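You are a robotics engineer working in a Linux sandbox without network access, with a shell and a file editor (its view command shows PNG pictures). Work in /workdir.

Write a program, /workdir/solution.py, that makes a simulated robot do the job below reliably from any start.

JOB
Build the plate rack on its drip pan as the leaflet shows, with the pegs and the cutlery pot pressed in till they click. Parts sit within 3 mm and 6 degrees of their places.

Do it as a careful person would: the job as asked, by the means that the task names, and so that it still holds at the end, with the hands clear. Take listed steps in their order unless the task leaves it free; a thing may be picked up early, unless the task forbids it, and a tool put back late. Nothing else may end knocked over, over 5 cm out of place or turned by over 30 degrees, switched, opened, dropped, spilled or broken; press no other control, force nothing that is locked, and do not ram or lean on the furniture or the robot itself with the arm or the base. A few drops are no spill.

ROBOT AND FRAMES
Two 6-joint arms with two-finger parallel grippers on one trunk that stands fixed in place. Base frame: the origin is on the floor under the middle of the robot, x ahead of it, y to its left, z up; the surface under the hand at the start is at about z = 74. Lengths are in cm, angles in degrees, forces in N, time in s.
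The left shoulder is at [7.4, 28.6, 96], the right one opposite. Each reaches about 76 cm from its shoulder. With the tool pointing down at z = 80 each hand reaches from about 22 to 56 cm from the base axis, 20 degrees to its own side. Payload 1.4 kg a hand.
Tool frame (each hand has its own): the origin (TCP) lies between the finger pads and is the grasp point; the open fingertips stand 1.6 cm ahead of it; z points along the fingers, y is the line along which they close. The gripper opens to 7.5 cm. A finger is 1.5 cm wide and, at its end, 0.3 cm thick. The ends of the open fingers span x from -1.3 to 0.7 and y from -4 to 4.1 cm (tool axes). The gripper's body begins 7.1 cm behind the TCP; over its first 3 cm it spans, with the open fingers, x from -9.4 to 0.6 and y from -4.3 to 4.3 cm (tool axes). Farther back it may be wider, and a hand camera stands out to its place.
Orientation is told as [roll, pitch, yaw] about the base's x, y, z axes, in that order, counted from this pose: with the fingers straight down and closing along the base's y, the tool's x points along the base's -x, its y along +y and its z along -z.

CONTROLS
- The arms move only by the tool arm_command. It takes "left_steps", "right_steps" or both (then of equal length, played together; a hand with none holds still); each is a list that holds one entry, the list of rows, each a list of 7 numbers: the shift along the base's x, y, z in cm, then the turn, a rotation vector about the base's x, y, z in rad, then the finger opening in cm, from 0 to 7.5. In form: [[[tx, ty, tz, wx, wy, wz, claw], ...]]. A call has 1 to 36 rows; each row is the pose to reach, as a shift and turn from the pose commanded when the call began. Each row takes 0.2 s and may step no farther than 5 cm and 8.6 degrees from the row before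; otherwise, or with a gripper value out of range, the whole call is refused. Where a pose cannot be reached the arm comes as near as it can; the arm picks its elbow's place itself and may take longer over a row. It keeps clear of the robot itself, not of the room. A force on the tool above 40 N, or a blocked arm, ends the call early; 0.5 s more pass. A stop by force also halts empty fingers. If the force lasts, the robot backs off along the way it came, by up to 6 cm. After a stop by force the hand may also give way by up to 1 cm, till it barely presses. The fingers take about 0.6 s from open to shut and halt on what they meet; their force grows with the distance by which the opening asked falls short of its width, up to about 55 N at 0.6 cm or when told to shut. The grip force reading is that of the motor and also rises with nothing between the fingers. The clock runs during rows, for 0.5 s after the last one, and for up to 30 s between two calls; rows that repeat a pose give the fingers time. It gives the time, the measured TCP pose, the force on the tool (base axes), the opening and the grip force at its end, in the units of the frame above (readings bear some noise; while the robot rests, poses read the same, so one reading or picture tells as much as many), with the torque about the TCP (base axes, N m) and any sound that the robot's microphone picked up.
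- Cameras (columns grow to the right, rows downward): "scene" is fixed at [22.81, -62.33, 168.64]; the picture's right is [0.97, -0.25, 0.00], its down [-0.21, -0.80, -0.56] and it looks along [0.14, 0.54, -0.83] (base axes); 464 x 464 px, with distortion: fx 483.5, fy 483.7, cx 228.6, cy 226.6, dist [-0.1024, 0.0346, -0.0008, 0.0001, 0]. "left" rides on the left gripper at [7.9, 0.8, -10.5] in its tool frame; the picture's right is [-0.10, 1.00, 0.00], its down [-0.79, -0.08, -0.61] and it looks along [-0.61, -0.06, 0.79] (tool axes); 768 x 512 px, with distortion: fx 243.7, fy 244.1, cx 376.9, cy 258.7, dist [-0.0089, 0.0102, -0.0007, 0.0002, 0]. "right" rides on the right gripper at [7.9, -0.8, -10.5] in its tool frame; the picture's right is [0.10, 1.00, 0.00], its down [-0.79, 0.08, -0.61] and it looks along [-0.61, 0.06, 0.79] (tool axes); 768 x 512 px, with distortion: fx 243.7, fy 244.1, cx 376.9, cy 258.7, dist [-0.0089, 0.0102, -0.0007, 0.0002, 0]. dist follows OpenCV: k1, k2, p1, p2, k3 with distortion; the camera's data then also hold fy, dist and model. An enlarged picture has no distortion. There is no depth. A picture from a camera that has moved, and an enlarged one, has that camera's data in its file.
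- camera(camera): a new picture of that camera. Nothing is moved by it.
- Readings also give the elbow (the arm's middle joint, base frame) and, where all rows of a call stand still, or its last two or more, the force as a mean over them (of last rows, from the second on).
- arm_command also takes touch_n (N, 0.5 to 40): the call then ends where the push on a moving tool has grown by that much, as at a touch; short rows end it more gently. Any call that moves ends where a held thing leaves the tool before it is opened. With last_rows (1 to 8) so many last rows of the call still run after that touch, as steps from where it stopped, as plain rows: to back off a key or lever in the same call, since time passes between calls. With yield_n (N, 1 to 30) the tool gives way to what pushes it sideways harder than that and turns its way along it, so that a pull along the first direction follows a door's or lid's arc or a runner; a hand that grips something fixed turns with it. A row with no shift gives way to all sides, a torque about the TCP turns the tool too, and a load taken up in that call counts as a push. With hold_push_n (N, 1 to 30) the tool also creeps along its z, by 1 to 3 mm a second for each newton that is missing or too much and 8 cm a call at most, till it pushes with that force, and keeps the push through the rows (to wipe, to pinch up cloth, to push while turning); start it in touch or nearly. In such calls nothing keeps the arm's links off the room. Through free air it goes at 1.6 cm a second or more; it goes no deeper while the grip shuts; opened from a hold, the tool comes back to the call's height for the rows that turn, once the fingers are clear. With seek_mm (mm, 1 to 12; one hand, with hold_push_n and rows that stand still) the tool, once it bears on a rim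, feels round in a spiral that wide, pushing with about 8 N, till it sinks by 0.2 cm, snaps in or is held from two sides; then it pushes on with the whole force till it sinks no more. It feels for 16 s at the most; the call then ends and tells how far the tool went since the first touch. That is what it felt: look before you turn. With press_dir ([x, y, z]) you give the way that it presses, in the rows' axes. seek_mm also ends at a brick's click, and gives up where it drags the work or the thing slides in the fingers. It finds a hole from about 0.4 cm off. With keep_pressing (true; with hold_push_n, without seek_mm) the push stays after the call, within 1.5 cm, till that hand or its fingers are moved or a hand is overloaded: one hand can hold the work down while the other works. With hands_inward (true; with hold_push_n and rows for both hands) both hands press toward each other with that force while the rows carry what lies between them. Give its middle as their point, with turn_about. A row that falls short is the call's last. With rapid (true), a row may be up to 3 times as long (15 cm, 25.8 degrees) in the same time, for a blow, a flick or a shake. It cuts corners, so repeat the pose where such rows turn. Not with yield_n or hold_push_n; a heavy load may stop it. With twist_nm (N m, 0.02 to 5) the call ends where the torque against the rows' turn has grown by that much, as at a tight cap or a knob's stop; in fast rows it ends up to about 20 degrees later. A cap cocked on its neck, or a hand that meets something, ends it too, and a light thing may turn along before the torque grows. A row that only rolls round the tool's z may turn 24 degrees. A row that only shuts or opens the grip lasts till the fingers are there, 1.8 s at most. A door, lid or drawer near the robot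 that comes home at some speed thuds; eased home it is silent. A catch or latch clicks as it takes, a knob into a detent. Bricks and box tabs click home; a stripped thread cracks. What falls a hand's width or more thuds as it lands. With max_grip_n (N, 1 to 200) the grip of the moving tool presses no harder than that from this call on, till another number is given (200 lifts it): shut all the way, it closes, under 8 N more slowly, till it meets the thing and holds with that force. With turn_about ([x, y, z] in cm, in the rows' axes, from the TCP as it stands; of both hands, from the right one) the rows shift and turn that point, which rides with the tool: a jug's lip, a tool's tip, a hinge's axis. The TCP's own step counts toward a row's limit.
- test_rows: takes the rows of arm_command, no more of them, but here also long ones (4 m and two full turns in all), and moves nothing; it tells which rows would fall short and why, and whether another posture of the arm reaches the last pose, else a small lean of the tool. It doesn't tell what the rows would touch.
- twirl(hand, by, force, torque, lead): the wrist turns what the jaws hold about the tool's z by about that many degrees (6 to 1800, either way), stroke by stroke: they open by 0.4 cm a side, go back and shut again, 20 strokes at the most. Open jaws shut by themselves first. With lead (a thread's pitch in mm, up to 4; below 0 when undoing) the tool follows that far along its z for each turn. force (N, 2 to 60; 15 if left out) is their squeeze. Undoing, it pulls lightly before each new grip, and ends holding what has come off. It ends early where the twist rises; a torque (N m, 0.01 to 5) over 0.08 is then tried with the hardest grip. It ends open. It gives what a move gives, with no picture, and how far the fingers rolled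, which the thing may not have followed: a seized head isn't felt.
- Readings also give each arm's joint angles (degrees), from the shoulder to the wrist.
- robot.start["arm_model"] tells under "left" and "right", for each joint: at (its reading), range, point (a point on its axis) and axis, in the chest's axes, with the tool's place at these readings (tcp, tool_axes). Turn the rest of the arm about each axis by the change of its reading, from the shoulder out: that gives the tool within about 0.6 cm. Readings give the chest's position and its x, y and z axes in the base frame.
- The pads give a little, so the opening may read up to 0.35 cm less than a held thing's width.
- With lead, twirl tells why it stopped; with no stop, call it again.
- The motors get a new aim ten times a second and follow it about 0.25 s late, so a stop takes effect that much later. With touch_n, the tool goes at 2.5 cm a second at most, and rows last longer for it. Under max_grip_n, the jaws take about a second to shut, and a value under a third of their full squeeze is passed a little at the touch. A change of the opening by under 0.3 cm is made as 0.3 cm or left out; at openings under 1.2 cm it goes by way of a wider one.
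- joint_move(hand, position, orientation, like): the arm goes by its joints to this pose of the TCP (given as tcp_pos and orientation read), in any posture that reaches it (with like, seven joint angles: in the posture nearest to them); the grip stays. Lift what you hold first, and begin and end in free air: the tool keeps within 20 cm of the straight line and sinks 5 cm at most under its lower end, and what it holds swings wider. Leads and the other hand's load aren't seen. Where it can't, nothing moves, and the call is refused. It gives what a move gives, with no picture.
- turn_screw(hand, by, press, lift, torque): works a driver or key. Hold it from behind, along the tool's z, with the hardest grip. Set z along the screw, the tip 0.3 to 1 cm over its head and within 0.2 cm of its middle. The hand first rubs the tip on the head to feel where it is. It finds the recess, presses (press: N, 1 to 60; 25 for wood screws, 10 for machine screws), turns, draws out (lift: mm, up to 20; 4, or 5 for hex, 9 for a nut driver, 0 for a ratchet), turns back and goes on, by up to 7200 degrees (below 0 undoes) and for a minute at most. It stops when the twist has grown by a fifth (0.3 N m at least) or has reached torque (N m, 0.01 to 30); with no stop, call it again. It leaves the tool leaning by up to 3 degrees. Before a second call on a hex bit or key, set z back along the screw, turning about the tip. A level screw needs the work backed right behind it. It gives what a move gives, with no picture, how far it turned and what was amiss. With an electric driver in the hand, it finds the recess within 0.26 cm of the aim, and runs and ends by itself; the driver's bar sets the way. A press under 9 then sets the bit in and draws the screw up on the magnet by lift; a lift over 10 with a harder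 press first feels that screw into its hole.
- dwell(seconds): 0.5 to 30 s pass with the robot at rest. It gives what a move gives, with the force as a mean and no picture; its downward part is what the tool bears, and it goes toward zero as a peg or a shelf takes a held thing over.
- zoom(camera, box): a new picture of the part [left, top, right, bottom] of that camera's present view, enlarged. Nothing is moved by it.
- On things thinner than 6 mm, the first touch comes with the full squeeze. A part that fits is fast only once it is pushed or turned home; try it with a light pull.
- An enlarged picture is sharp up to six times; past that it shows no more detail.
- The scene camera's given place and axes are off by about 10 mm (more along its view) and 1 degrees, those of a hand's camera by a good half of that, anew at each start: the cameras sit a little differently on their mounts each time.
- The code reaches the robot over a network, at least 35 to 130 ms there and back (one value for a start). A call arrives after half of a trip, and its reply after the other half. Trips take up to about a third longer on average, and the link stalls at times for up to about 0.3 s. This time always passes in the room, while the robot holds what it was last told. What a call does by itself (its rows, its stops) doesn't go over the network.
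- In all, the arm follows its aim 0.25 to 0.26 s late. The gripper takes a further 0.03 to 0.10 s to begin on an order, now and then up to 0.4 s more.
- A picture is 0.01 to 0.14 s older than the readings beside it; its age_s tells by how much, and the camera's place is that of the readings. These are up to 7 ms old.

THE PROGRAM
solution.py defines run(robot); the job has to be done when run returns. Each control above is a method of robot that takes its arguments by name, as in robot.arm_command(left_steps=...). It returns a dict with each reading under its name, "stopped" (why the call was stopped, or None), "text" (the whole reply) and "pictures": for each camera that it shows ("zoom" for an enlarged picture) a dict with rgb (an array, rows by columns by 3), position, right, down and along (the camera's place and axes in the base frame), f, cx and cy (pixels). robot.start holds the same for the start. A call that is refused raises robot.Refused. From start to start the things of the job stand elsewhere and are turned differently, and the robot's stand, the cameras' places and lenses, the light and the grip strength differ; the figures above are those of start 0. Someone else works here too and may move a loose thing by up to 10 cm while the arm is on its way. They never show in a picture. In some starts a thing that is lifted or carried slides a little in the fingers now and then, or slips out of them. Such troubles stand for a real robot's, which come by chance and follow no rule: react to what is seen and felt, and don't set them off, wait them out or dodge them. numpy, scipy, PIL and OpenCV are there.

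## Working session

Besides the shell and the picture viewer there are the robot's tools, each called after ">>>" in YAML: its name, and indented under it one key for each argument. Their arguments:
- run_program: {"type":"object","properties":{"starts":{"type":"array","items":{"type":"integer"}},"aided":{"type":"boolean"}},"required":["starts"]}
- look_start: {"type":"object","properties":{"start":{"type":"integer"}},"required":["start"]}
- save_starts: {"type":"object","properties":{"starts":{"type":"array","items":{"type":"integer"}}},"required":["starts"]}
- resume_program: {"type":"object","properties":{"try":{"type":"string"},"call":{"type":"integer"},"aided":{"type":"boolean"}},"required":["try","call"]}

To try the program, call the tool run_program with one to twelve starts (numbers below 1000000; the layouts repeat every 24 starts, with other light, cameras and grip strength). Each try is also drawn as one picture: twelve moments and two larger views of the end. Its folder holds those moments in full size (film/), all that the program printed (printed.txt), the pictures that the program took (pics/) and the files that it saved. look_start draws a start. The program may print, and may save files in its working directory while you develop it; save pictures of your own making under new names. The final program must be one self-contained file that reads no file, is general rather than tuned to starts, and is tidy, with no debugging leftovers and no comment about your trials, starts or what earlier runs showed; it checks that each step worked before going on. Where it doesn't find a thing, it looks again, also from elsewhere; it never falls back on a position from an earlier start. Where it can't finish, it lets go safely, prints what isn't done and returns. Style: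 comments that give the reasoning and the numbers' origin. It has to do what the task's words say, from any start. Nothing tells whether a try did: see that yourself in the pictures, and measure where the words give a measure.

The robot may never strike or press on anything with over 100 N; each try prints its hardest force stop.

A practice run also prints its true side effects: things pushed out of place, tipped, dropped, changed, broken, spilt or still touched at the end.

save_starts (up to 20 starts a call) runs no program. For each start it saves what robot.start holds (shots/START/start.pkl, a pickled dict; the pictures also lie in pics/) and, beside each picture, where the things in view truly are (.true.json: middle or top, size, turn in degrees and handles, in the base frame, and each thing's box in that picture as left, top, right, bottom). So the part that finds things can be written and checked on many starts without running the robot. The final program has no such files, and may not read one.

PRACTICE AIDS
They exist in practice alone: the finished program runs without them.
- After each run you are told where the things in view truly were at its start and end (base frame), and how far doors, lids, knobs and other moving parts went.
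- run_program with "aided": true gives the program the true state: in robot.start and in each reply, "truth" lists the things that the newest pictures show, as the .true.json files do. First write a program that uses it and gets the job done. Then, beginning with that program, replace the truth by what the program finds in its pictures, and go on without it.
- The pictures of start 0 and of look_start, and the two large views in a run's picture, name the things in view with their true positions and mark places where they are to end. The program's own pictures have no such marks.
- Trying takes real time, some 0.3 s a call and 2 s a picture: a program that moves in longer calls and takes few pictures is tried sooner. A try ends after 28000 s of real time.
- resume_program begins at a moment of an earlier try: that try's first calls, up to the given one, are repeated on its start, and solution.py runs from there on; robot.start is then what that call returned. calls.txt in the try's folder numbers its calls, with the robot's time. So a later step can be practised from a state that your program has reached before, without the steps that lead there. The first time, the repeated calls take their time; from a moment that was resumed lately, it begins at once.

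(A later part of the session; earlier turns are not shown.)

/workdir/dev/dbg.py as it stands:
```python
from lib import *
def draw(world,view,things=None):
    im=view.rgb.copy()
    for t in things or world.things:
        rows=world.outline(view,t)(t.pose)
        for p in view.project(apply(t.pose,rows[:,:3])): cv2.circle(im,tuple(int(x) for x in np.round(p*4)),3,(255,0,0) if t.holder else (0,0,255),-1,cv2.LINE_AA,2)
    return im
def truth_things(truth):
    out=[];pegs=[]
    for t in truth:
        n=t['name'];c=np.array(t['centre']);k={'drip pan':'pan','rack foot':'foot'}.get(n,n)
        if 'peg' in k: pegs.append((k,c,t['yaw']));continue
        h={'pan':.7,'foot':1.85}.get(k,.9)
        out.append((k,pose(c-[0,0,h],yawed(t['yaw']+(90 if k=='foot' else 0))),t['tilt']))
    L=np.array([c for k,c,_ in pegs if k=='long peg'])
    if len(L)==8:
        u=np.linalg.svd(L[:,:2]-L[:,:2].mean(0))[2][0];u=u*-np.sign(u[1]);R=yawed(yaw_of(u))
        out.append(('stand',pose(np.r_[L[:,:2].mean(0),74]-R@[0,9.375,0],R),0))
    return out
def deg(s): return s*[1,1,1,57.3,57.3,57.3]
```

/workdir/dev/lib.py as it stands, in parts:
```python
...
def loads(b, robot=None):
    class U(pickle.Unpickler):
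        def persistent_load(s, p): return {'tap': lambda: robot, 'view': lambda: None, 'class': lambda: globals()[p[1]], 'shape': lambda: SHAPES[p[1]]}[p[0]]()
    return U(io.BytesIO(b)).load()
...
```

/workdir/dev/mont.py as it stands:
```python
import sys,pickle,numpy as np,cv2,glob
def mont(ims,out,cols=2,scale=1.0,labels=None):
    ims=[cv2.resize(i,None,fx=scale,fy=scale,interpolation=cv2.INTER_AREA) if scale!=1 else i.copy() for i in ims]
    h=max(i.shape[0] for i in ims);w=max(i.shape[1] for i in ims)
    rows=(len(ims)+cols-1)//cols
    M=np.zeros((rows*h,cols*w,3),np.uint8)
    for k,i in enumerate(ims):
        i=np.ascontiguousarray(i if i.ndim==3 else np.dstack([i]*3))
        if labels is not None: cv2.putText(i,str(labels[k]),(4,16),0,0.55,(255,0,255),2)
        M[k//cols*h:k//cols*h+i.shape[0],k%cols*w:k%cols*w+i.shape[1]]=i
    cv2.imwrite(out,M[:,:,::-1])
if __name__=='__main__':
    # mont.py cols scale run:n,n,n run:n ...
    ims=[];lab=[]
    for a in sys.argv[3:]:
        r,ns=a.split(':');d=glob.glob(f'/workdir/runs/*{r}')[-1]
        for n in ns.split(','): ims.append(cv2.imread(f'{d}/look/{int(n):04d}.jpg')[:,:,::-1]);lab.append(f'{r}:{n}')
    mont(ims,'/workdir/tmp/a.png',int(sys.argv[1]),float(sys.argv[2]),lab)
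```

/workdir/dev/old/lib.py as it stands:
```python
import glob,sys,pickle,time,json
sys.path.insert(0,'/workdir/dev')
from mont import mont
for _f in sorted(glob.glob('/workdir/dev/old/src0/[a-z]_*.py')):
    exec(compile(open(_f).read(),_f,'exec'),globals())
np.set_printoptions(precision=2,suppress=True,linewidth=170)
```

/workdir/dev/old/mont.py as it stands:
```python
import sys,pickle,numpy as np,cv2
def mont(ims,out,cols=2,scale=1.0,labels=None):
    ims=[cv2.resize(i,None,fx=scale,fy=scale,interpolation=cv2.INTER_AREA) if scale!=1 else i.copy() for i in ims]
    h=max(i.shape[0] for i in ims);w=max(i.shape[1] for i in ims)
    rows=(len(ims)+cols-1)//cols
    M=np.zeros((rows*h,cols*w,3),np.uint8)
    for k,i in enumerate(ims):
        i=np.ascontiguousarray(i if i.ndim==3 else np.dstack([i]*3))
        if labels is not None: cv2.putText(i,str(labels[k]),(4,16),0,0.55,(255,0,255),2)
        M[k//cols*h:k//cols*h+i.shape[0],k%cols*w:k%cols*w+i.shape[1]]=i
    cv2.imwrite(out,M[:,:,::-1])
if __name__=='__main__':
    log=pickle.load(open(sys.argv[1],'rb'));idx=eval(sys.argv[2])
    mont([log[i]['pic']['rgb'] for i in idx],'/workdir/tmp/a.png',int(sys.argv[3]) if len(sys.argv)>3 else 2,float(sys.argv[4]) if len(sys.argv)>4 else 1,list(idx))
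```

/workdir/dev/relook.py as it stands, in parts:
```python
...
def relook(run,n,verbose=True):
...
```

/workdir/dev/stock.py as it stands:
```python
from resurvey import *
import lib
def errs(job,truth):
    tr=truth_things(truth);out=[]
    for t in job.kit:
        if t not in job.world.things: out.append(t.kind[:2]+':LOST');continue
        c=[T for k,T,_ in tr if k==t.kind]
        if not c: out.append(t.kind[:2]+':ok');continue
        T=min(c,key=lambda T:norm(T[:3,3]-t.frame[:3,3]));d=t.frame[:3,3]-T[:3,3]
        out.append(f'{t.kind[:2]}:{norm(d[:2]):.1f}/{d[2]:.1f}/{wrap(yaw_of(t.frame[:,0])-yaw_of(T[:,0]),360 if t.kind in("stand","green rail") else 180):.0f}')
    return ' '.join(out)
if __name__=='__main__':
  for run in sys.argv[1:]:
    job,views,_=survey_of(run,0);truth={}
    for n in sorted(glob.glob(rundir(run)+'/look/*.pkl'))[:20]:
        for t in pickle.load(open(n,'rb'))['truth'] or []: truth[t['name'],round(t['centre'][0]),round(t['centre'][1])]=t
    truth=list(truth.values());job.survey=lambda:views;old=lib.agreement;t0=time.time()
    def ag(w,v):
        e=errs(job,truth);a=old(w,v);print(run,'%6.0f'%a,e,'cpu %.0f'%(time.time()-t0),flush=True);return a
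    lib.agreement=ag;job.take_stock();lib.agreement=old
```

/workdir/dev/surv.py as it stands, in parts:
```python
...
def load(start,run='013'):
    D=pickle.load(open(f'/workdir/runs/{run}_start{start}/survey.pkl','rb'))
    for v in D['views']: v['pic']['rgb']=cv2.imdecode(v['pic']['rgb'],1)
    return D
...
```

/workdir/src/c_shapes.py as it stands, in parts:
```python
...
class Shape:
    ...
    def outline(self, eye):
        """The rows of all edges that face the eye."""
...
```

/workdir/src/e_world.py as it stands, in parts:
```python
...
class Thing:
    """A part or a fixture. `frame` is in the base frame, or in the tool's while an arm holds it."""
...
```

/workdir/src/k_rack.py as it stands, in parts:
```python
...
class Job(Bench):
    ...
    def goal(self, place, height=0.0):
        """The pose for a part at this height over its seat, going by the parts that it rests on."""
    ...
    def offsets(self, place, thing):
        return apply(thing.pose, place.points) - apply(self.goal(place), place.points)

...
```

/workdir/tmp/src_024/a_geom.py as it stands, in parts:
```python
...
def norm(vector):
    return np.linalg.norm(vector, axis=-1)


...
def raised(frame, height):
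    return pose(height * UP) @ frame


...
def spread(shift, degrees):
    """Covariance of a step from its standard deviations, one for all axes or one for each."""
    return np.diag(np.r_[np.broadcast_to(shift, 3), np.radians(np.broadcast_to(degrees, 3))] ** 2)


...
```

```bash
cd /workdir; for r in 15 23 12; do echo == $r; tail -22 runs/025_start$r/log.txt | cut -c1-220; done; cat src/e_world.py
```

```text
== 15
  [833] push 7 miss [-0.01  0.01  0.04 -0.23 -0.22 -0.23] F [-3.   0.6  7. ]
  [834] look l RK+71/71:0.01 gr+77/74:0.01 pl+76/69:0.01 fo+56/56:0.04 pa+70/70:0.01 st+70/69:0.04 po*+70/91:0.02
  [835] look r RK+67/62:0.02 gr+77/78:0.01 pl+73/68:0.02 pl+76/62:0.02 fo+56/56:0.02 pa+55/62:0.02 st+73/73:0.01 po*+60/31:0.01
  [836] push 13 miss [ 0.09 -0.04 -0.04 -0.14 -0.35 -0.14] F [ 2.3 -1.6 14.2]
  [837] look l RK+71/71:0.18 gr+77/74:0.03 pl+75/69:0.01 fo+65/65:0.02 pa+68/68:0.02 st+69/68:0.06 po*+68/90:0.04
  [838] look r RK+67/62:0.02 gr+76/78:0.01 pl+73/68:0.03 pl+76/61:0.02 fo+54/54:0.01 pa+54/61:0.02 st+72/72:0.01 po*+60/32:0.04
  [839] push 18 miss [-0.02  0.11 -0.1   0.21 -0.2  -0.03] F [ 1.  -1.2 18.8]
  [840] look l RK+71/70:0.12 gr+77/72:0.02 pl+75/67:0.01 fo+58/58:0.01 pa+71/71:0.01 st+70/69:0.04 po*+67/88:0.02
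  [841] look r RK+67/61:0.02 gr+76/79:0.01 pl+74/68:0.03 pl+77/61:0.02 fo+55/55:0.01 pa+55/62:0.02 st+73/73:0.01 po*+60/31:0.03
  [842] STOP/SOUND None ['heard: snap']
  [842] push 22 miss [-0.08  0.12 -0.27  0.43  0.1  -0.18] F [ 1.  -1.1 20.5]
  [843] steer* [-0.06  0.14 -0.28] -> [0.05 0.02 0.09] F [ 3.2 -2.5  1.4] play 0.07
  [843] push 0 miss [ 0.05  0.02  0.09  0.01 -0.21 -0.04] F [ 3.2 -2.5  1.4]
   press -> True [[0.08, 0.02, 0.09]] tilt 0.2 F [ 3.2 -2.5  1.4] 
   fit -> None [[0.08, 0.02, 0.09]] tilt 0.2 F  cpu 9
[847] t1055 inspect
[847] t1055 overlook left pan
  [849] look l RK+71/66:0.05 gr+75/73:0.08 pl+77/73:0.04 pl+79/79:0.02 fo+51/51:0.01 fo+64/64:0.06 pa+65/71:0.04 st+58/54:0.10
   overlook -> ..  
[850] t1064 overlook right pan
  [852] look r RK+72/68:0.07 gr+75/79:0.02 pl+77/78:0.01 pl+80/78:0.02 fo+66/66:0.02 fo+76/76:0.06 pa+65/71:0.04 st+78/75:0.01
   overlook -> ..  
== 23
  [598] push 7 miss [ 0.08 -0.03  0.12  0.13 -0.22  0.04] F [ 2.3 -2.9  8.5]
  [599] look l RK+67/66:0.13 gr+75/72:0.04 pl+75/64:0.01 pl+81/81:0.02 fo+56/56:0.03 pa+68/68:0.00 st+70/74:0.03 po*+77/91:0.02
  [600] look r RK+66/60:0.05 gr+75/81:0.02 pl+70/65:0.01 pl+78/66:0.01 fo+52/52:0.02 pa+54/61:0.02 st+88/88:0.00 po*+55/18:0.02
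  [601] push 13 miss [ 0.07 -0.04  0.02  0.08 -0.14 -0.08] F [ 1.8 -2.3 12.7]
  [602] look l RK+69/66:0.11 gr+76/72:0.04 pl+74/66:0.01 pl+82/82:0.02 fo+58/58:0.03 pa+68/68:0.00 st+71/75:0.02 po*+78/91:0.02
  [603] look r RK+65/60:0.04 gr+73/80:0.02 pl+69/63:0.01 pl+78/67:0.02 fo+51/51:0.03 pa+52/58:0.02 st+88/88:0.00 po*+57/15:0.02
  [604] push 18 miss [ 0.08 -0.05  0.   -0.07 -0.2  -0.09] F [ 1.8 -1.7 17.8]
  [605] look l RK+69/67:0.15 gr+75/72:0.05 pl+75/65:0.01 pl+84/84:0.02 fo+59/59:0.03 pa+67/67:0.00 st+71/75:0.03 po*+78/91:0.02
  [606] look r RK+66/61:0.04 gr+74/81:0.02 pl+70/65:0.01 pl+79/68:0.02 fo+53/53:0.03 pa+54/59:0.02 st+88/88:0.00 po*+56/17:0.02
  [607] STOP/SOUND None ['heard: snap']
  [607] push 22 miss [ 0.09 -0.01 -0.07  0.09 -0.11  0.06] F [ 0.1 -0.2 19. ]
  [608] steer* [ 0.12 -0.04  0.  ] -> [ 0.04 -0.02 -0.02] F [ 2.9 -1.2  0. ] play 0.00
  [608] push 0 miss [ 0.04 -0.02 -0.02  0.1   0.09  0.  ] F [ 2.9 -1.2  0. ]
   press -> True [[0.03, -0.01, -0.02]] tilt 0.1 F [ 2.9 -1.2  0. ] 
   fit -> None [[0.03, -0.01, -0.02]] tilt 0.1 F  
[612] t842 inspect
[612] t842 overlook left pan
  [614] look l RK+65/65:0.07 gr+73/72:0.03 pl+73/66:0.05 pl+78/77:0.02 fo+52/52:0.02 fo+53/53:0.12 pa+66/71:0.01 st+60/51:0.14
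   overlook -> ..  
[615] t850 overlook right pan
  [617] look r RK+72/71:0.10 gr+77/77:0.04 pl+74/70:0.03 pl+84/77:0.01 fo+63/63:0.02 fo+59/59:0.04 pa+68/74:0.02 st+81/76:0.05
   overlook -> ..  
== 12
  [682] look l RK+76/73:0.06 gr+78/70:0.04 pl+86/84:0.02 pl+88/87:0.01 fo+55/55:0.02 pa+65/72:0.01 st+50/51:0.07 po*+76/89:0.02
  [683] look r RK+61/58:0.05 gr+63/58:0.05 pl+64/66:0.04 pl+68/63:0.02 fo+43/43:0.01 pa+44/45:0.02 po*+51/38:0.02
   lower -> True [[0.0, -0.01, 0.1]] tilt 0.2 F [ 0.7  0.  10. ] 
  [684] push 7 miss [-0.04 -0.1   0.08  0.05 -0.13  0.26] F [0.7 1.  7.2]
  [685] look l RK+76/73:0.11 gr+78/69:0.01 pl+86/84:0.02 pl+87/82:0.01 fo+55/55:0.02 pa+65/72:0.01 st+47/51:0.06 po*+75/88:0.01
  [686] look r RK+61/59:0.04 gr+64/59:0.04 pl+65/67:0.03 pl+66/62:0.02 fo+43/43:0.01 pa+47/48:0.01 po*+49/33:0.02
  [687] push 13 miss [ 0.   -0.07 -0.    0.09  0.12  0.42] F [-1.   1.9 12.9]
  [688] look l RK+76/74:0.02 gr+78/70:0.01 pl+86/84:0.01 pl+86/81:0.01 fo+55/55:0.02 pa+65/73:0.01 st+51/51:0.04 po*+74/80:0.02
  [689] look r RK+62/60:0.03 gr+65/60:0.02 pl+66/68:0.02 pl+67/64:0.02 fo+45/45:0.01 pa+49/52:0.01 po*+48/30:0.01
  [690] STOP/SOUND None ['heard: snap']
  [690] push 18 miss [ 0.04 -0.08 -0.09 -0.01  0.04  0.43] F [ 0.   1.1 17.1]
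  [691] steer* [ 0.03 -0.09 -0.  ] -> [-0.06 -0.03  0.01] F [-0.7 -1.6  0.5] play -0.12
  [691] push 0 miss [-0.06 -0.03  0.01 -0.09  0.06  0.39] F [-0.7 -1.6  0.5]
   press -> True [[-0.07, -0.04, 0.01]] tilt 0.1 F [-0.7 -1.6  0.5] 
   fit -> None [[-0.07, -0.04, 0.01]] tilt 0.1 F  
[695] t934 inspect
[695] t934 overlook left pan
  [697] look l RK+73/73:0.12 gr+73/72:0.05 pl+79/78:0.02 pl+83/77:0.03 fo+59/59:0.04 fo+79/79:0.03 pa+67/76:0.02 st+66/61:0.06
   overlook -> ..  
[698] t943 overlook right pan
  [700] look r RK+59/58:0.10 gr+64/65:0.03 pl+67/59:0.02 pl+72/70:0.02 fo+52/52:0.06 fo+45/45:0.03 pa+58/63:0.02 st+75/71:0.06
   overlook -> ..  


# ---------------------------------------------------------------------------------------------
# What is known: one Kalman filter over both arms' errors and the poses of all things
# ---------------------------------------------------------------------------------------------

FIT_FLOOR = spread(0.02, 0.06)   # what no single fit can be surer than, the shapes being approximate
PILE_FLOOR = spread(0.07, 0.25)  # likewise for parts that lie on each other with play and are fitted as one
GATE = 30                        # chi-square of six numbers that chance passes once in 25,000 times
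ENOUGH = 0.33                    # share of an outline that meets edges; wrong places give about 0.2
PLAIN = 0.5                      # a share that is believed even where the thing wasn't expected
CLEAR = 0.7                      # a share that no other place will better


class Thing:
    """A part or a fixture. `frame` is in the base frame, or in the tool's while an arm holds it."""

    def __init__(self, kind, frame=None):
        self.kind, self.shape, self.frame = kind, SHAPES[kind], frame
        self.holder, self.slot, self.last_fit, self.riders = None, None, None, []
        self.origin = self.collar = None  # the pose that it was taken from; a peg's pose in the stand's frame
        self.searches = 0                 # how often the table was searched for it since it went missing
        self.given_up = []                # where it was thought to be, but could not be seen or taken

    def amend(self, step):
        self.frame = nudged(self.frame, step)

    @property
    def pose(self):
        return self.holder.tool @ self.frame if self.holder else self.frame

    def vague(self, eye):
        """Steps that one picture can't tell. Only a peg's width would show how far off it is and how it
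        leans toward the eye, and a fault of 0.3 mm in that width would make 5 mm or 5 degrees."""
        sight = unit(self.pose[:3, 3] - eye)
        steps = block_diag(1.5 * sight, 0.2 * unit(np.cross(sight, self.pose[:3, 2])))
        return steps if "peg" in self.kind else steps[:0]

    def quality(self, fit):
        """How well a fit bears the thing out. The marks of round parts are too faint to ask for."""
        return fit.support if "peg" in self.kind or self.kind == "pot" else min(fit.support, fit.marks)


class World:
    def __init__(self):
        self.cov, self.members = np.zeros((0, 0)), []

    @property
    def things(self):
        return [member for member in self.members if isinstance(member, Thing)]

    def enter(self, member, cov):
        member.slot = np.arange(len(self.cov), len(self.cov) + len(cov))
        self.cov = block_diag(self.cov, cov)
        self.members.append(member)
        return member

    def forget(self, thing):
        self.members.remove(thing)
        self.cov = np.delete(np.delete(self.cov, thing.slot, 0), thing.slot, 1)
        for member in self.members:
            member.slot = member.slot - 6 * (member.slot > thing.slot[0])
        thing.frame, thing.holder = thing.pose, None

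    def state(self):
        return self.cov.copy(), [(member, dict(vars(member))) for member in self.members]

    def revert(self, state):
        self.cov, self.members = state[0].copy(), [member for member, _ in state[1]]
        for member, values in state[1]:
            vars(member).update(values)

    def wide(self, slot, matrix):
        """A matrix that acts on one member's numbers, widened to act on all."""
        out = np.zeros((len(matrix), len(self.cov)))
        out[:, slot] = matrix
        return out

    def remap(self, slot, matrix, added=0):
        """The errors in `slot` become matrix @ (all errors), plus new ones of covariance `added`."""
        rows = matrix @ self.cov
        self.cov[slot], self.cov[:, slot] = rows, rows.T
        self.cov[np.ix_(slot, slot)] = rows @ matrix.T + added

    def loosen(self, things, cov):
        """The things may have moved together; cov is in the axes of the first and about its origin."""
        first = things[0].frame
        lever = sum(self.wide(thing.slot, (carried(thing.frame[:3, 3] - first[:3, 3]) @ in_axes(first)).T)
                    for thing in things)
        self.cov += lever.T @ cov @ lever

    def learn(self, matrix, prior, step, cov):
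        """Take in that matrix @ errors, of covariance `prior` so far, is `step` with covariance `cov`."""
        gain = np.linalg.solve(prior, matrix @ self.cov).T
        self.cov -= gain @ (prior - cov) @ gain.T
        self.cov = (self.cov + self.cov.T) / 2
        change = gain @ step
        for member in self.members:
            member.amend(change[member.slot])

    def slopes(self, thing, point):
        """How the errors make a thing step at this point, in the base's axes."""
        own, arm = carried(point - thing.pose[:3, 3]), thing.holder
        if not arm:
            return self.wide(thing.slot, own)
        return (self.wide(thing.slot, own @ in_axes(arm.tool))
                + self.wide(arm.slot, carried(point - arm.tool[:3, 3]) @ arm.tool_slopes()))

    def assume(self, thing, base, point, step, cov, axes=slice(6)):
        """Take in that the thing lies a step farther from its base than thought, give or take cov."""
        matrix = (self.slopes(thing, point) - self.slopes(base, point))[axes]
        self.learn(matrix, matrix @ self.cov @ matrix.T + cov, step, 0)

    def spawn(self, thing, base, local, cov):
        """Enter a thing that sits at `local` in the frame of a base, give or take cov."""
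        thing.frame = base.frame @ local
        self.enter(thing, cov)
        self.remap(thing.slot, self.wide(base.slot, carried(thing.frame[:3, 3] - base.frame[:3, 3])), cov)
        return thing

    def hand_over(self, thing, arm):
        """From now on the thing rides with this arm's tool, or with none."""
        hand, at = arm or thing.holder, thing.pose
        ride = self.wide(hand.slot, carried(at[:3, 3] - hand.tool[:3, 3]) @ hand.tool_slopes())
        own = self.wide(thing.slot, np.eye(6))
        self.remap(thing.slot, in_axes(hand.tool).T @ (own - ride) if arm else in_axes(hand.tool) @ own + ride)
        thing.holder, thing.frame = arm, inv(hand.tool) @ at if arm else at

    def solids(self, without):
        """All that may be in the way of a look, each with the pose of the base frame in its own."""
        return [(CHEST, pose())] + [(member.shape, inv(member.pose)) for member in self.members if member not in without]

    def outline(self, view, thing, riders=()):
        """A function from a pose of the thing to those of its rows, and of its riders', that nothing known hides."""
        eye, group = view.eye[:3, 3], [(member.shape, inv(thing.pose) @ member.pose) for member in (thing, *riders)]
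        others = self.solids((thing, view.arm, *riders))

        def visible(frame):
            rows = np.vstack([moved_rows(local, shape.outline(apply(inv(frame @ local), eye))) for shape, local in group])
            ahead = apply(inv(view.eye) @ frame, rows[:, :3])
            rows = rows[view.shows(view.pixels(ahead)) & (ahead[:, 2] > 3) & (norm(ahead) < 65)]
            for solid, back in [(shape, inv(frame @ local)) for shape, local in group] + others:
                rows = rows[~solid.hides(apply(back @ frame, rows[:, :3]), apply(back, eye))]
            return rows
        return visible

    def apparent(self, thing, arm, at):
        """How the errors make a thing at this pose seem to step in the arm's camera."""
        matrix = -self.wide(arm.slot, carried(at[:3, 3] - arm.eye[:3, 3]) @ arm.mount_slopes())
        ride = self.wide(arm.slot, carried(at[:3, 3] - arm.tool[:3, 3]) @ arm.tool_slopes())
        return matrix + self.slopes(thing, at[:3, 3]) - ride if thing else matrix

    def see_fingers(self, view):
        """The fingers tell how the camera sits on its mount."""
        arm = view.arm
        rows, matrix = finger_outline(arm.width), self.apparent(None, arm, arm.tool)
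        prior = matrix @ self.cov @ matrix.T + spread(0.05, 0.5)
        fit = view.fit(lambda frame: rows, arm.tool, prior)
        if fit.support > 0.6:
            self.learn(matrix, prior, fit.step, fit.cov)
        return fit.support > 0.6

    def see(self, thing, view, astray=None, riders=(), firm=False):
        """Fit a thing, with any riders as one, in the view and learn from it. `astray` is the covariance, in
        the thing's axes, of a move that it may have made unseen; that is only believed if it fits clearly
        better. A thing that shows plainly a little way off is taken to have crept there, unless it is `firm`."""
        view.eye, at = view.arm.eye, thing.pose
        matrix, outline = self.apparent(thing, view.arm, at), self.outline(view, thing, riders)
        prior = matrix @ self.cov @ matrix.T + (PILE_FLOOR if riders else FIT_FLOOR)
        vague = thing.vague(view.eye[:3, 3])
        fit = view.fit(outline, at, prior, vague)
        if fit and astray is not None and thing.quality(fit) < CLEAR:
            wider = prior + in_axes(at) @ astray @ in_axes(at).T
            other = view.fit(outline, at, wider, vague)
            if (other and other.score > 1.15 * fit.score and other.support > fit.support
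                    and thing.quality(other) > (PLAIN if norm(other.step[:3]) > 1 else ENOUGH)):
                self.loosen([thing, *riders], astray)
                fit, prior = other, wider
        thing.last_fit = fit
        if not fit or thing.quality(fit) < ENOUGH:
            return False
        if fit.surprise > GATE:
            if firm or thing.quality(fit) < PLAIN:
                return False
            crept = np.outer(fit.step, fit.step)
            self.loosen([thing, *riders], in_axes(at).T @ crept @ in_axes(at))
            prior = prior + crept
        # A long step is taken along slopes that only hold for short ones, so less is learnt from it.
        bent = spread(0.04 * norm(fit.step[:3]), 0.04 * math.degrees(norm(fit.step[3:])))
        self.learn(matrix, prior + bent, fit.step, fit.cov + 2 * bent)
        return True

    def swap_if_better(self, thing, view, lookalikes):
        """Put a thing that was just seen at one of the poses that look much the same (given in its own
        frame), if its marks show clearly better there. Tells whether they do."""
        outline, loose = self.outline(view, thing, thing.riders), spread(0.25, 1)
        fits = [(view.fit(outline, frame, loose), frame) for frame in thing.frame @ np.array([pose(), *lookalikes])]
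        now = fits[0][0]
        better = [(fit, frame) for fit, frame in fits
                  if now and fit and fit.marks > now.marks + 0.08 and fit.support > now.support - 0.03 and fit.score > 0.9 * now.score]
        if better:
            fit, frame = max(better, key=lambda pair: pair[0].marks)
            move = nudged(frame, fit.step) @ inv(thing.frame)
            for member in (thing, *thing.riders):
                self.remap(member.slot, self.slopes(member, (move @ member.frame)[:3, 3]))
                member.frame = move @ member.frame
            self.loosen([thing, *thing.riders], loose)
        return bool(better)
```

```bash
cd /workdir; ls runs/025_start15 | head -30; ls dev; cat dev/why; sed -n 1,40p dev/refind.py
```

```text
calls.pkl
calls.txt
film
film.png
log.txt
look
pics
printed.txt
snap
solution.py
__pycache__
barerr.py
build.py
calls.py
collar.py
crop.py
dbg.py
exp_build1.py
exp_press1.py
exp_step.py
exp_survey.py
harness.py
hooks.py
layouts.py
lg
lib.py
mont.py
old
passes.py
pegerr.py
refind.py
relook.py
repan.py
resurvey.py
scan.py
stock.py
surv.py
t_find.py
why
#!/bin/bash
# lines before each non-drop recover
f=/workdir/runs/$1/log.txt
grep -n "recover" $f | grep -v "forced drop\|left the tool" | grep -v "recover ->" | cut -d: -f1 | head -${3:-9} | while read n; do sed -n "$((n-${2:-4})),${n}p" $f | grep -v "steer" | cut -c1-${W:-170}; echo ..; done
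from stock import *
def show_candidates(line):
    old=lib.rating
    def rating(world,thing,vs,room):
        del line[:];f0=thing.frame.copy();r=old(world,thing,vs,room)
        if r>float(os.environ.get('MIN',.25)): print('    cand %.2f'%r,f0[:3,3],'%.0f'%yaw_of(f0[:,0]),'->',thing.frame[:3,3],'%.0f'%yaw_of(thing.frame[:,0]),'z',thing.frame[:3,2],' '.join(line[:9]))
        del line[:];return r
    lib.rating=rating
if __name__=='__main__':
    first=int(sys.argv[2]);job,views,truth=survey_of(sys.argv[1],first);line=trace();kinds=sys.argv[3:]
    if first==0:
        for t in job.kit[:2]: job.seek(t,views)
        review(job.world,views)
    show_candidates(line)
    for t in job.lost():
        if kinds and t.kind not in kinds: continue
        t0=time.time();job.seek(t,views);print(t.kind,t in job.world.things,t.frame[:3,3] if t.frame is not None else None,'cpu %.0f'%(time.time()-t0))
    for t in truth: print('truth',t['name'],t['centre'],t['yaw'],t['tilt']) if 'peg' not in t['name'] or t['tilt']>8 else 0
    ims=[draw(job.world,v) for v in replay(views)];mont(ims[:int(os.environ.get('N',20))],'/workdir/tmp/a.png',4,.5,[v.n for v in views])
```

```bash
cd /workdir/dev; cat lib.py | head -40; cat > ../tmp/endoff.py <<'E'
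import sys,glob,os
sys.path.insert(0,'/workdir/dev'); os.chdir('/workdir/dev')
from lib import *
for r in sorted(glob.glob('/workdir/runs/025_*')):
    fs=sorted(glob.glob(r+'/look/*.pkl'))[-2:]
    for f in fs:
        d=pickle.load(open(f,'rb'));job=loads(d['post'])
        print(r[-7:],d['side'][0],' | '.join(f"{p.name[:6]} "+' '.join('%.2f,%.2f,%.2f'%tuple(o) for o in (job.offsets(p,p.thing)@job.pan.frame[:3,:3])) for p in job.places[:5] if norm(job.offsets(p,p.thing)).max()>0.2))
E
python ../tmp/endoff.py; tail -5 ../runs/025_start15/printed.txt
```

```text
import glob,sys,pickle,time,json,io,os
sys.path.insert(0,'/workdir/dev')
from mont import mont
for _f in sorted(glob.glob('/workdir/src/[a-z]_*.py')):
    exec(compile(open(_f).read(),_f,'exec'),globals())
np.set_printoptions(precision=2,suppress=True,linewidth=190)
def loads(b, robot=None):
    class U(pickle.Unpickler):
        def persistent_load(s, p): return {'tap': lambda: robot, 'view': lambda: None, 'class': lambda: globals()[p[1]], 'shape': lambda: SHAPES[p[1]]}[p[0]]()
    return U(io.BytesIO(b)).load()
def rundir(r): return sorted(glob.glob(f'/workdir/runs/*{r}'))[-1]
def shot(r,n):
    D=pickle.load(open(f'{rundir(r)}/look/{n:04d}.pkl','rb'));D['pic']['rgb']=cv2.imdecode(D['pic']['rgb'],1);return D
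Shape.ceiling=np.inf;Arm.tried=();Thing.collar=None;Thing.searches=0;Thing.given_up=[]
start12 l left f -0.06,0.10,-0.18 -0.09,0.09,-0.03
start12 r left f -0.07,0.14,-0.20 -0.06,0.14,-0.02
start13 l 
start13 r 
start14 l 
start14 r 
start15 l left f 0.09,0.19,-0.23 0.07,0.19,-0.05
start15 r left f 0.10,0.15,-0.26 0.05,0.15,-0.06
start16 l 
start16 r 
start17 l 
start17 r 
start18 l right  0.15,-0.04,-0.13 -0.05,-0.04,0.02
start18 r right  0.15,-0.06,-0.12 -0.04,-0.06,0.01
start19 l 
start19 r 
start20 l 
start20 r 
start21 l 
start21 r 
start22 l right  0.09,0.11,-0.19 -0.03,0.11,0.03
start22 r right  0.13,0.16,-0.19 -0.04,0.16,0.02
start23 l left f 0.09,0.36,-0.05 0.09,0.36,-0.05 | back r -0.06,-0.33,0.05 -0.06,0.01,0.03 | middle 0.02,-0.27,0.04 0.02,-0.03,0.02 | front  -0.00,-0.21,0.07 -0.00,0.09,0.00
start23 r left f 0.07,0.29,-0.06 0.07,0.29,-0.06 | back r -0.05,-0.31,0.04 -0.05,-0.00,0.03 | middle 0.03,-0.24,0.04 0.03,-0.02,0.03 | front  0.01,-0.19,0.07 0.01,0.06,0.01
All parts were fitted, but not seen in place at the end: left foot
end 853 calls 1072 s 51 min
```

```bash
cd /workdir/dev; sed -n 1,40p relook.py; cat ../src/d_view.py
```

```text
from dbg import *
class Fake:
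    def __init__(s): s.pic=None
    def zoom(s,**k): return {'pictures':{'zoom':s.pic}}
def relook(run,n,verbose=True):
    D=shot(run,n);robot=Fake();robot.pic=D['pic'];job=loads(D['pre'],robot);arm=[a for a in job.arms if a.side==D['side']][0]
    place=next((p for p in job.places if not p.thing),None);load=job.held(arm)
    def off(): return job.offsets(place,load).round(2).tolist() if load and place and load.kind==place.kind else ''
    see=World.see;pic=Arm.picture
    def see2(self,thing,view,astray=None,riders=(),firm=False):
        ok=see(self,thing,view,astray,riders,firm);f=thing.last_fit
        if f and verbose: print(f'   {"RK" if riders else thing.kind:10} {"+" if ok else "-"}{f.support*100:.0f}/{f.marks*100:.0f} n{len(f.met)}',deg(f.step),'sd',deg(np.sqrt(np.diag(f.cov))),off())
        return ok
    def pic2(self,box):
        v=pic(self,box);verbose and print('   picture',off());return v
    World.see=see2;Arm.picture=pic2
    a,k=loads(D['args']);watched=[t for t in job.world.things for w in (a[1] if len(a)>1 else ()) if t.kind==w.kind and norm(t.frame-w.frame).max()<1e-6]
    verbose and print(n,'before',off());job.look(arm,a[0],watched,**k);World.see=see;Arm.picture=pic
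    return job,arm
if __name__=='__main__':
    for n in sys.argv[2].split(','): relook(sys.argv[1],int(n))


# ---------------------------------------------------------------------------------------------
# Pictures, and fitting outlines to their edges
# ---------------------------------------------------------------------------------------------

EDGE_BINS = 8          # directions that edges are sorted into
EDGE_WORTH = 40        # the errors along an outline are alike, so it counts as this many points at most
SWELL = 0.04           # cm by which shading and blur may make a whole outline seem wider or narrower
LAB_UNIT = np.float32(128)  # colours are kept as whole numbers, since a survey holds twenty pictures
DICE = np.random.default_rng(0)


def camera_pose(picture):
    axes = np.column_stack([picture["right"], picture["down"], picture["along"]])
    return pose(picture["position"], Rotation.from_matrix(axes).as_matrix())


def edge_bins(normals):
    return np.round(np.arctan2(normals[:, 1], normals[:, 0]) * EDGE_BINS / math.pi).astype(int) % EDGE_BINS


class Fit:
    """How a part lies in a picture: the step from where it was expected, that step's covariance and
    chi-square, how well each outline point met an edge (0 to 1), and which of the points are marks."""

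    def __init__(self, step, cov, surprise, met, marked):
        self.step, self.cov, self.surprise, self.met, self.marked = step, cov, surprise, met, marked
        self.support, self.score = met.mean(), met @ (1 + marked)
        self.marks = met[marked].mean() if marked.sum() > 8 else self.support


class View:
    """An enlarged (hence undistorted) picture and the pose `eye` of the camera that took it."""

    def __init__(self, picture, eye):
        self.rgb, self.eye = np.ascontiguousarray(picture["rgb"], np.uint8), eye
        self.f, self.centre = float(picture["f"]), np.array([picture["cx"], picture["cy"]], float) - 0.33
        self.size = np.array(self.rgb.shape[1::-1])
        # Hue counts more than lightness, because shadows draw edges in lightness alone.
        lab = cv2.cvtColor(self.rgb.astype(np.float32) / 255, cv2.COLOR_RGB2Lab) * np.float32([1, 1.5, 1.5])
        lab = cv2.GaussianBlur(lab, (0, 0), 0.9)
        self.lab = np.int16(LAB_UNIT * lab)
        grain = max(0.1, float(np.median(norm(lab[::4, 2::4] - lab[::4, :-2:4]))) / 2)
        self.faint = 2.5 * grain + 0.3  # the contrast at which an edge counts half
        self.covered = np.zeros(self.rgb.shape[:2], np.uint8)
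        self.arm = self.q = None  # which arm took it, and at what joint readings

    def pixels(self, local):
        """Where points given in the camera's frame show."""
        return self.centre + self.f * local[..., :2] / np.maximum(local[..., 2:], 0.1)

    def project(self, points):
        return self.pixels(apply(inv(self.eye), points))

    def on_level(self, pixels, z):
        """The points at height z that show at these pixels."""
        flat = (np.asarray(pixels, float) - self.centre) / self.f
        ray = np.concatenate([flat, np.ones_like(flat[..., :1])], -1) @ self.eye[:3, :3].T
        return self.eye[:3, 3] + ray * ((z - self.eye[2, 3]) / np.minimum(ray[..., 2:], -1e-3))

    def cover_gripper(self, mount, opening, margin):
        """Mask the fingers and the palm; mount is the camera's pose in the tool's frame."""
        finger = np.r_[FINGER, [(0.6, 2.7, -6.3), (0.6, 0, -6.3), (-7, 0, -4.3)]] + [0, opening / 2, 0]
        palm = [(0.8, y, z) for y in (-5, 5) for z in (-5.3, -9)]
        self.covered[:] = 0
        for part in (finger, finger * [1, -1, 1], palm):
            corners = apply(inv(mount), part)
            corners = np.concatenate([corners + [dx, dy, 0] for dx in (-margin, margin) for dy in (-margin, margin)])
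            cv2.fillConvexPoly(self.covered, cv2.convexHull(self.pixels(corners).astype(np.int32)), 1)

    def shows(self, pixels, margin=3):
        inside = ((pixels >= margin) & (pixels < self.size - 1 - margin)).all(-1)
        at = np.where(inside[..., None], pixels, 0).astype(int)
        return inside & (self.covered[at[..., 1], at[..., 0]] == 0)

    def sample(self, pixels, image):
        flat = pixels.reshape(len(pixels), -1, 2).astype(np.float32)
        values = cv2.remap(image, flat, None, cv2.INTER_LINEAR, borderMode=cv2.BORDER_REPLICATE)
        return values.reshape(pixels.shape[:-1] + values.shape[2:])

    def lay_out(self, rows, frame):
        """For outline rows of a part at this pose: their pixels, outward normals, pixels per cm,
        and the pixels' shift with a step of the part."""
        seen = inv(self.eye) @ frame
        local = apply(seen, rows[:, :3])
        at, depth = self.pixels(local), np.maximum(local[:, 2:], 0.1)
        normal = unit(self.pixels(local + 0.01 * rows[:, 3:6] @ seen[:3, :3].T) - at)[:, ::-1] * [1, -1]
        outward = self.pixels(local + 0.01 * rows[:, 6:9] @ seen[:3, :3].T) - at
        normal *= np.where((normal * outward).sum(1) < 0, -1, 1)[:, None]
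        shift = (self.eye[:3, :2].T - (local[:, :2] / depth)[..., None] * self.eye[:3, 2]) * (self.f / depth)[..., None]
        lever = rows[:, :3] @ frame[:3, :3].T
        return at, normal, self.f / depth[:, 0], np.concatenate([shift, np.cross(lever[:, None], shift)], -1)

    def edges(self):
        """At half size, for each direction: how good an edge (0 to 255) there is."""
        small = cv2.resize(self.lab, None, fx=0.5, fy=0.5, interpolation=cv2.INTER_AREA) / LAB_UNIT
        gx, gy = cv2.Sobel(small, -1, 1, 0, scale=1 / 12), cv2.Sobel(small, -1, 0, 1, scale=1 / 12)
        xx, xy, yy = (gx * gx).sum(2), (gx * gy).sum(2), (gy * gy).sum(2)
        angles = np.arange(EDGE_BINS) * math.pi / EDGE_BINS
        across = np.sqrt(np.abs([c * c * xx + 2 * c * s * xy + s * s * yy
                                 for c, s in zip(np.cos(angles).tolist(), np.sin(angles).tolist())]))
        contrast = np.maximum(0, across - 1.5 * np.roll(across, EDGE_BINS // 2, 0))
        return np.uint8(255 * contrast / (contrast + self.faint) * (self.covered[::2, ::2] == 0))

    @functools.lru_cache(12)
    def edge_maps(self, reach):
        """Likewise, the best edge within `reach` pixels."""
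        disc = cv2.getStructuringElement(cv2.MORPH_ELLIPSE, (2 * (reach // 3) + 1,) * 2)
        return np.array([cv2.GaussianBlur(cv2.dilate(layer, disc), (0, 0), reach / 5) for layer in self.edges])

    def search(self, rows, frame, prior):
        """The step, drawn from the prior covariance, that lays the outline best on the edges.
        Many are tried on blurred edges, then the best are varied on ever sharper ones."""
        rows = rows[::len(rows) // 160 + 1]
        at, normal, _, shift = self.lay_out(rows, frame)
        stiffness, root = np.einsum("nij,nik->jk", shift, shift) / len(rows), np.linalg.cholesky(prior)
        widths = np.sqrt(np.abs(np.linalg.eigvalsh(root.T @ stiffness @ root)))
        if widths.max() < 1.5:
            return np.zeros(6)
        bins = edge_bins(normal)
        reach = next((r for r in (2, 4, 8) if np.maximum(1, 3 * widths / r).prod() < 3000), 16)
        count = int(min(6000, 100 + 2 * np.maximum(1, 3 * widths / reach).prod()))
        steps, weights = 1.3 * DICE.standard_normal((count, 6)) @ root.T, 1 + rows[:, 10]
        steps[0] = 0
        while True:
            maps = self.edge_maps(reach)
            x, y = ((at[:, k] + steps @ shift[:, k].T + 0.5).clip(0, self.size[k] - 1).astype(int) // 2 for k in (0, 1))
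            score = maps[bins, y, x] @ weights / (255 * weights.sum())
            score -= 0.002 * (np.linalg.solve(root, steps.T) ** 2).sum(0)
            best = steps[np.argsort(-score)[:30]]
            if reach == 1:
                return best[0]
            reach //= 2
            near = np.linalg.cholesky(np.linalg.inv(np.linalg.inv(prior) + stiffness / (0.7 * reach) ** 2))
            steps = np.r_[best, np.repeat(best, 30, 0) + DICE.standard_normal((900, 6)) @ near.T]

    def edges_near(self, at, normal, shade, reach):
        """The offsets along the normals and the strengths (0 to 1) of the three best edges near each point."""
        offsets = np.arange(-reach - 2, reach + 3)
        across = at[:, None] + offsets[:, None] * normal[:, None]
        aside = np.array([-1.2, 0, 1.2])[:, None] * (normal[:, ::-1] * [1, -1])[:, None]
        profile = self.sample(across[:, :, None] + aside[:, None], self.lab).mean(2) / LAB_UNIT
        slope = (profile[:, 2:] - profile[:, :-2]) / 2
        contrast = np.where(shade[:, None] == 0, norm(slope), np.maximum(1e-3, slope[..., 0] * shade[:, None]))
        before, middle, after = contrast[:, :-2], contrast[:, 1:-1], contrast[:, 2:]
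        peak = middle / (middle + self.faint) * ((middle > before) & (middle >= after) & self.shows(across[:, 2:-2]))
        exact = offsets[2:-2] + 0.5 * (after - before) / np.maximum(2 * middle - before - after, 1e-6)
        best = np.argsort(-peak, axis=1)[:, :3]
        peak = np.take_along_axis(peak, best, 1)
        return np.take_along_axis(exact, best, 1) * (peak > 0), peak * (peak > 0.3)

    def fit(self, outline, frame, prior, vague=np.zeros((0, 6))):
        """Fit a part that is expected at `frame`; outline(frame) gives its visible rows. The outline's swell
        and the `vague` steps are further unknowns, so that small faults of the outline don't pass for moves."""
        rows = outline(frame)
        if len(rows) < 15:
            return None
        extra, doubt = np.zeros(1 + len(vague)), np.linalg.inv(block_diag(prior, SWELL ** 2, np.eye(len(vague))))
        step = np.r_[self.search(rows, frame, prior), extra]
        for reach in (6, 3):
            start = np.r_[step[:6], extra]
            rows = outline(nudged(frame, step[:6]))
            if len(rows) < 15:
                return None
            at, normal, scale, shift = self.lay_out(rows, nudged(frame, step[:6]))
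            slope = np.einsum("ni,nij->nj", normal, shift)
            slope = np.c_[slope, scale, slope @ vague.T]
            noise = np.hypot(0.5, 0.02 * scale)  # half a pixel, and 0.2 mm for the shapes' bevels
            offsets, strengths = self.edges_near(at, normal, rows[:, 9], round(reach * np.median(noise)) + 1)
            for blur in np.geomspace(reach / 2, 1, 5):
                miss = (offsets - (slope @ (step - start))[:, None]) / (blur * noise[:, None])
                weight = strengths ** 2 * np.exp(-0.5 * miss ** 2)
                weight *= min(1.0, EDGE_WORTH / len(rows)) / (weight.sum(1, keepdims=True) + 0.05)
                scaled = slope / (blur * noise[:, None])
                cov = np.linalg.inv(doubt + scaled.T @ (scaled * weight.sum(1)[:, None]))
                step = step + cov @ (scaled.T @ (weight * miss).sum(1) - doubt @ step)
        met = (strengths * np.exp(-0.5 * (miss / 1.5) ** 2)).max(1)
        return Fit(step[:6], cov[:6, :6], step[:6] @ doubt[:6, :6] @ step[:6], met, rows[:, 10] > 0)
```

```bash
cd /workdir/dev; export OMP_NUM_THREADS=1 OPENBLAS_NUM_THREADS=1; cat > ../tmp/endfit.py <<'E'
import sys,glob,os
sys.path.insert(0,'/workdir/dev'); os.chdir('/workdir/dev')
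from relook import *
import lib
for r in sorted(glob.glob('/workdir/runs/025_*')):
    for f in sorted(glob.glob(r+'/look/*.pkl'))[-2:]:
        job,arm=relook(r[-11:],int(f[-8:-4]),False);out=[];ctl=[]
        for p in job.places:
            part=p.thing if not p.pressed else Thing(p.kind,job.goal(p))
            frame=job.goal(p) if p.pressed else job.pan.frame@p.local
            pr=spread(0.05,2) if p.pressed else spread(0.08,.3)
            fit=job.view.fit(job.world.outline(job.view,part),frame,pr)
            out.append('--' if fit is None else f'{fit.support*100:.0f}:{norm(fit.step[:3])*100:.0f}')
            fit=job.view.fit(job.world.outline(job.view,part),raised(frame,-.5),pr)
            ctl.append('--' if fit is None else f'{fit.support*100:.0f}:{norm(fit.step[:3])*100:.0f}')
        print(r[-2:],arm.side[0],' '.join(out));print('   c',' '.join(ctl))
E
python ../tmp/endfit.py
```

```text
12 l 71:8 57:10 79:11 75:9 67:11 88:1 81:1 73:1 72:6 73:1 67:2 56:2 69:2 69:1 70:3 69:6 62:4
   c 72:19 70:28 78:42 72:40 66:40 89:0 -- 78:1 80:1 72:0 69:2 56:3 66:3 71:5 72:5 72:5 64:15
12 r 43:15 52:9 71:7 66:6 64:8 70:4 73:6 73:5 83:1 74:4 70:5 64:7 65:2 76:4 64:4 -- 52:6
   c 47:20 64:31 23:14 18:16 49:29 -- 80:2 83:4 84:0 75:4 69:4 67:2 72:1 72:3 66:6 -- 43:17
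13 l 52:10 50:6 72:10 63:7 65:6 -- 60:3 66:4 69:2 58:7 63:2 68:6 64:3 59:4 68:4 66:4 64:8
   c 53:28 48:25 49:19 62:41 45:35 -- -- 72:4 67:2 58:8 64:3 70:3 60:7 62:3 64:2 65:3 48:6
13 r 63:6 65:8 77:6 72:4 67:11 81:2 72:3 79:2 87:1 77:1 67:3 53:3 63:1 73:5 70:3 69:3 61:11
   c 62:17 62:27 74:38 69:35 62:34 79:2 77:1 79:1 87:0 77:2 68:3 55:3 64:1 80:6 76:4 73:5 58:9
14 l 54:7 66:3 72:5 71:5 73:5 84:1 83:3 60:2 74:10 74:0 70:3 64:1 70:2 66:2 70:2 68:4 58:4
   c 71:14 70:31 70:40 69:39 69:38 84:1 86:4 62:3 75:5 72:0 69:3 65:0 72:3 69:6 68:5 69:6 65:15
14 r 56:3 76:6 80:4 71:2 74:5 67:2 70:2 74:1 88:1 71:3 62:2 61:4 82:0 60:1 70:3 66:2 73:1
   c 63:25 77:18 44:23 48:34 72:42 73:3 85:2 79:2 88:1 71:3 64:5 72:4 -- 68:4 71:5 65:3 71:13
15 l 57:15 48:4 76:5 73:7 72:17 82:2 69:3 68:2 62:1 77:3 71:1 69:3 72:1 -- 70:6 82:2 59:13
   c 66:25 57:34 75:39 71:41 68:41 83:1 62:2 64:4 58:1 -- 76:4 -- 71:2 57:4 -- 77:4 55:16
15 r 65:8 60:4 76:5 74:8 71:15 79:1 76:3 77:2 88:1 75:1 73:2 62:3 69:2 70:6 71:2 72:1 63:3
   c 71:23 68:36 67:41 71:40 69:42 79:2 84:1 83:2 89:1 77:2 76:1 43:8 69:2 68:6 73:5 74:4 65:18
16 l 62:8 66:8 76:11 79:14 73:11 84:1 -- 68:6 85:1 76:2 60:2 69:2 71:2 71:1 70:3 70:1 69:3
   c 56:6 71:31 22:13 50:39 69:37 81:2 -- 73:4 83:3 73:2 55:4 72:2 74:3 72:6 72:5 69:5 65:15
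16 r 58:4 77:2 79:10 75:13 75:10 77:3 71:2 73:3 87:1 72:2 58:3 56:5 -- 70:2 72:4 68:2 76:0
   c 64:28 74:23 48:32 23:7 61:43 83:1 77:2 84:0 88:1 73:2 62:6 60:2 -- 70:5 76:5 70:5 70:12
17 l 72:2 58:8 79:5 78:7 74:12 84:2 84:1 64:5 66:2 75:2 66:3 68:3 62:3 71:1 69:2 72:2 67:4
   c 62:7 70:31 76:42 29:18 19:10 84:0 82:1 72:3 70:2 74:3 69:2 70:2 66:2 73:5 71:6 75:4 67:20
17 r 53:9 59:12 75:9 70:11 69:15 79:2 78:2 -- 85:0 74:3 65:6 54:6 68:1 75:3 63:2 63:4 66:3
   c 57:22 53:8 31:14 45:29 31:22 76:2 81:2 -- 84:1 77:1 67:2 60:2 65:1 75:4 69:4 59:2 58:14
18 l 74:18 55:4 59:11 54:11 71:16 79:4 58:3 62:2 65:4 71:1 52:5 58:6 65:2 68:1 71:0 68:2 74:3
   c 71:3 61:30 55:20 51:29 68:43 82:4 72:2 67:5 67:2 73:0 63:6 61:7 66:1 72:2 71:3 68:4 72:12
18 r 76:10 64:8 82:12 78:10 73:15 89:1 71:5 79:2 88:0 72:1 58:3 64:3 72:1 75:3 74:2 72:2 57:4
   c 75:10 64:27 79:34 74:32 68:36 89:1 77:3 81:1 -- 74:1 57:2 70:6 73:1 81:4 75:5 76:4 62:9
19 l 74:7 63:11 81:8 80:8 76:10 90:2 79:1 74:3 74:3 76:1 62:3 75:3 69:4 69:1 71:2 71:3 71:3
   c 70:9 69:32 79:42 26:10 73:44 -- 77:2 70:3 -- 73:0 68:2 71:3 66:1 70:5 72:5 71:5 70:17
19 r 46:5 56:10 79:7 72:10 70:11 76:2 76:2 88:1 84:2 76:4 71:2 66:3 71:2 70:5 57:3 -- 63:3
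   c 49:26 54:25 26:11 25:18 48:34 80:6 77:3 -- 85:1 84:3 82:3 -- 77:3 -- 68:4 -- 53:15
20 l 63:5 56:6 79:5 76:8 74:5 88:2 72:1 71:1 77:2 63:2 67:2 70:3 64:2 70:1 67:2 64:2 62:7
   c 63:22 64:32 78:41 24:15 72:41 -- 70:1 77:1 78:2 59:1 67:1 73:3 63:3 67:6 68:4 60:7 70:20
20 r 54:2 68:11 76:7 72:8 71:7 78:1 69:2 -- 82:1 74:1 60:5 58:8 72:3 82:2 70:3 55:2 67:2
   c 57:29 59:9 27:13 45:32 68:41 83:1 72:3 -- 81:1 84:1 65:2 63:7 73:3 85:1 67:5 -- 65:14
21 l 64:10 56:6 77:5 73:6 73:4 -- 73:3 75:1 72:5 67:1 68:1 58:2 72:2 68:1 73:5 72:1 69:1
   c 72:10 62:24 75:39 72:38 69:42 -- -- 74:3 66:4 70:1 70:1 60:1 66:3 70:8 74:5 76:4 64:16
21 r 50:8 54:3 71:5 68:6 67:4 79:1 77:3 82:2 82:0 73:3 65:5 47:13 65:1 73:2 68:5 60:2 64:1
   c 47:22 50:18 36:25 50:37 63:38 78:3 -- -- 79:1 72:3 73:2 47:9 66:0 72:4 70:5 62:3 60:12
22 l 50:8 56:8 82:6 81:4 79:1 85:2 80:1 66:1 71:1 79:1 73:5 53:7 76:3 62:9 71:4 84:3 69:3
   c 61:24 61:33 21:10 25:15 35:23 81:2 80:1 67:3 77:3 82:5 75:7 66:1 76:1 72:2 70:7 76:4 67:7
22 r 63:10 65:6 78:7 74:8 69:7 77:6 74:5 78:2 89:1 72:1 69:3 67:1 69:2 75:6 72:3 71:3 64:7
   c 69:12 71:33 76:40 72:40 64:37 75:6 79:2 -- 90:1 75:0 70:2 67:3 71:1 79:4 78:5 73:5 59:15
23 l 57:10 53:11 75:3 68:10 68:15 83:3 78:3 69:3 60:1 61:2 64:2 69:4 66:2 66:4 69:8 73:2 62:7
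   c 56:30 51:29 74:39 67:43 64:40 86:2 76:3 58:2 60:6 62:7 65:4 70:4 68:1 65:2 -- 76:6 48:5
23 r 62:6 60:3 80:4 69:12 70:12 78:2 67:4 75:1 86:0 70:3 51:2 67:3 66:0 71:5 70:3 71:2 56:8
   c 64:23 61:30 77:40 67:40 24:9 75:3 -- 78:0 87:0 71:4 47:0 70:2 68:1 77:6 73:5 72:5 59:12
```

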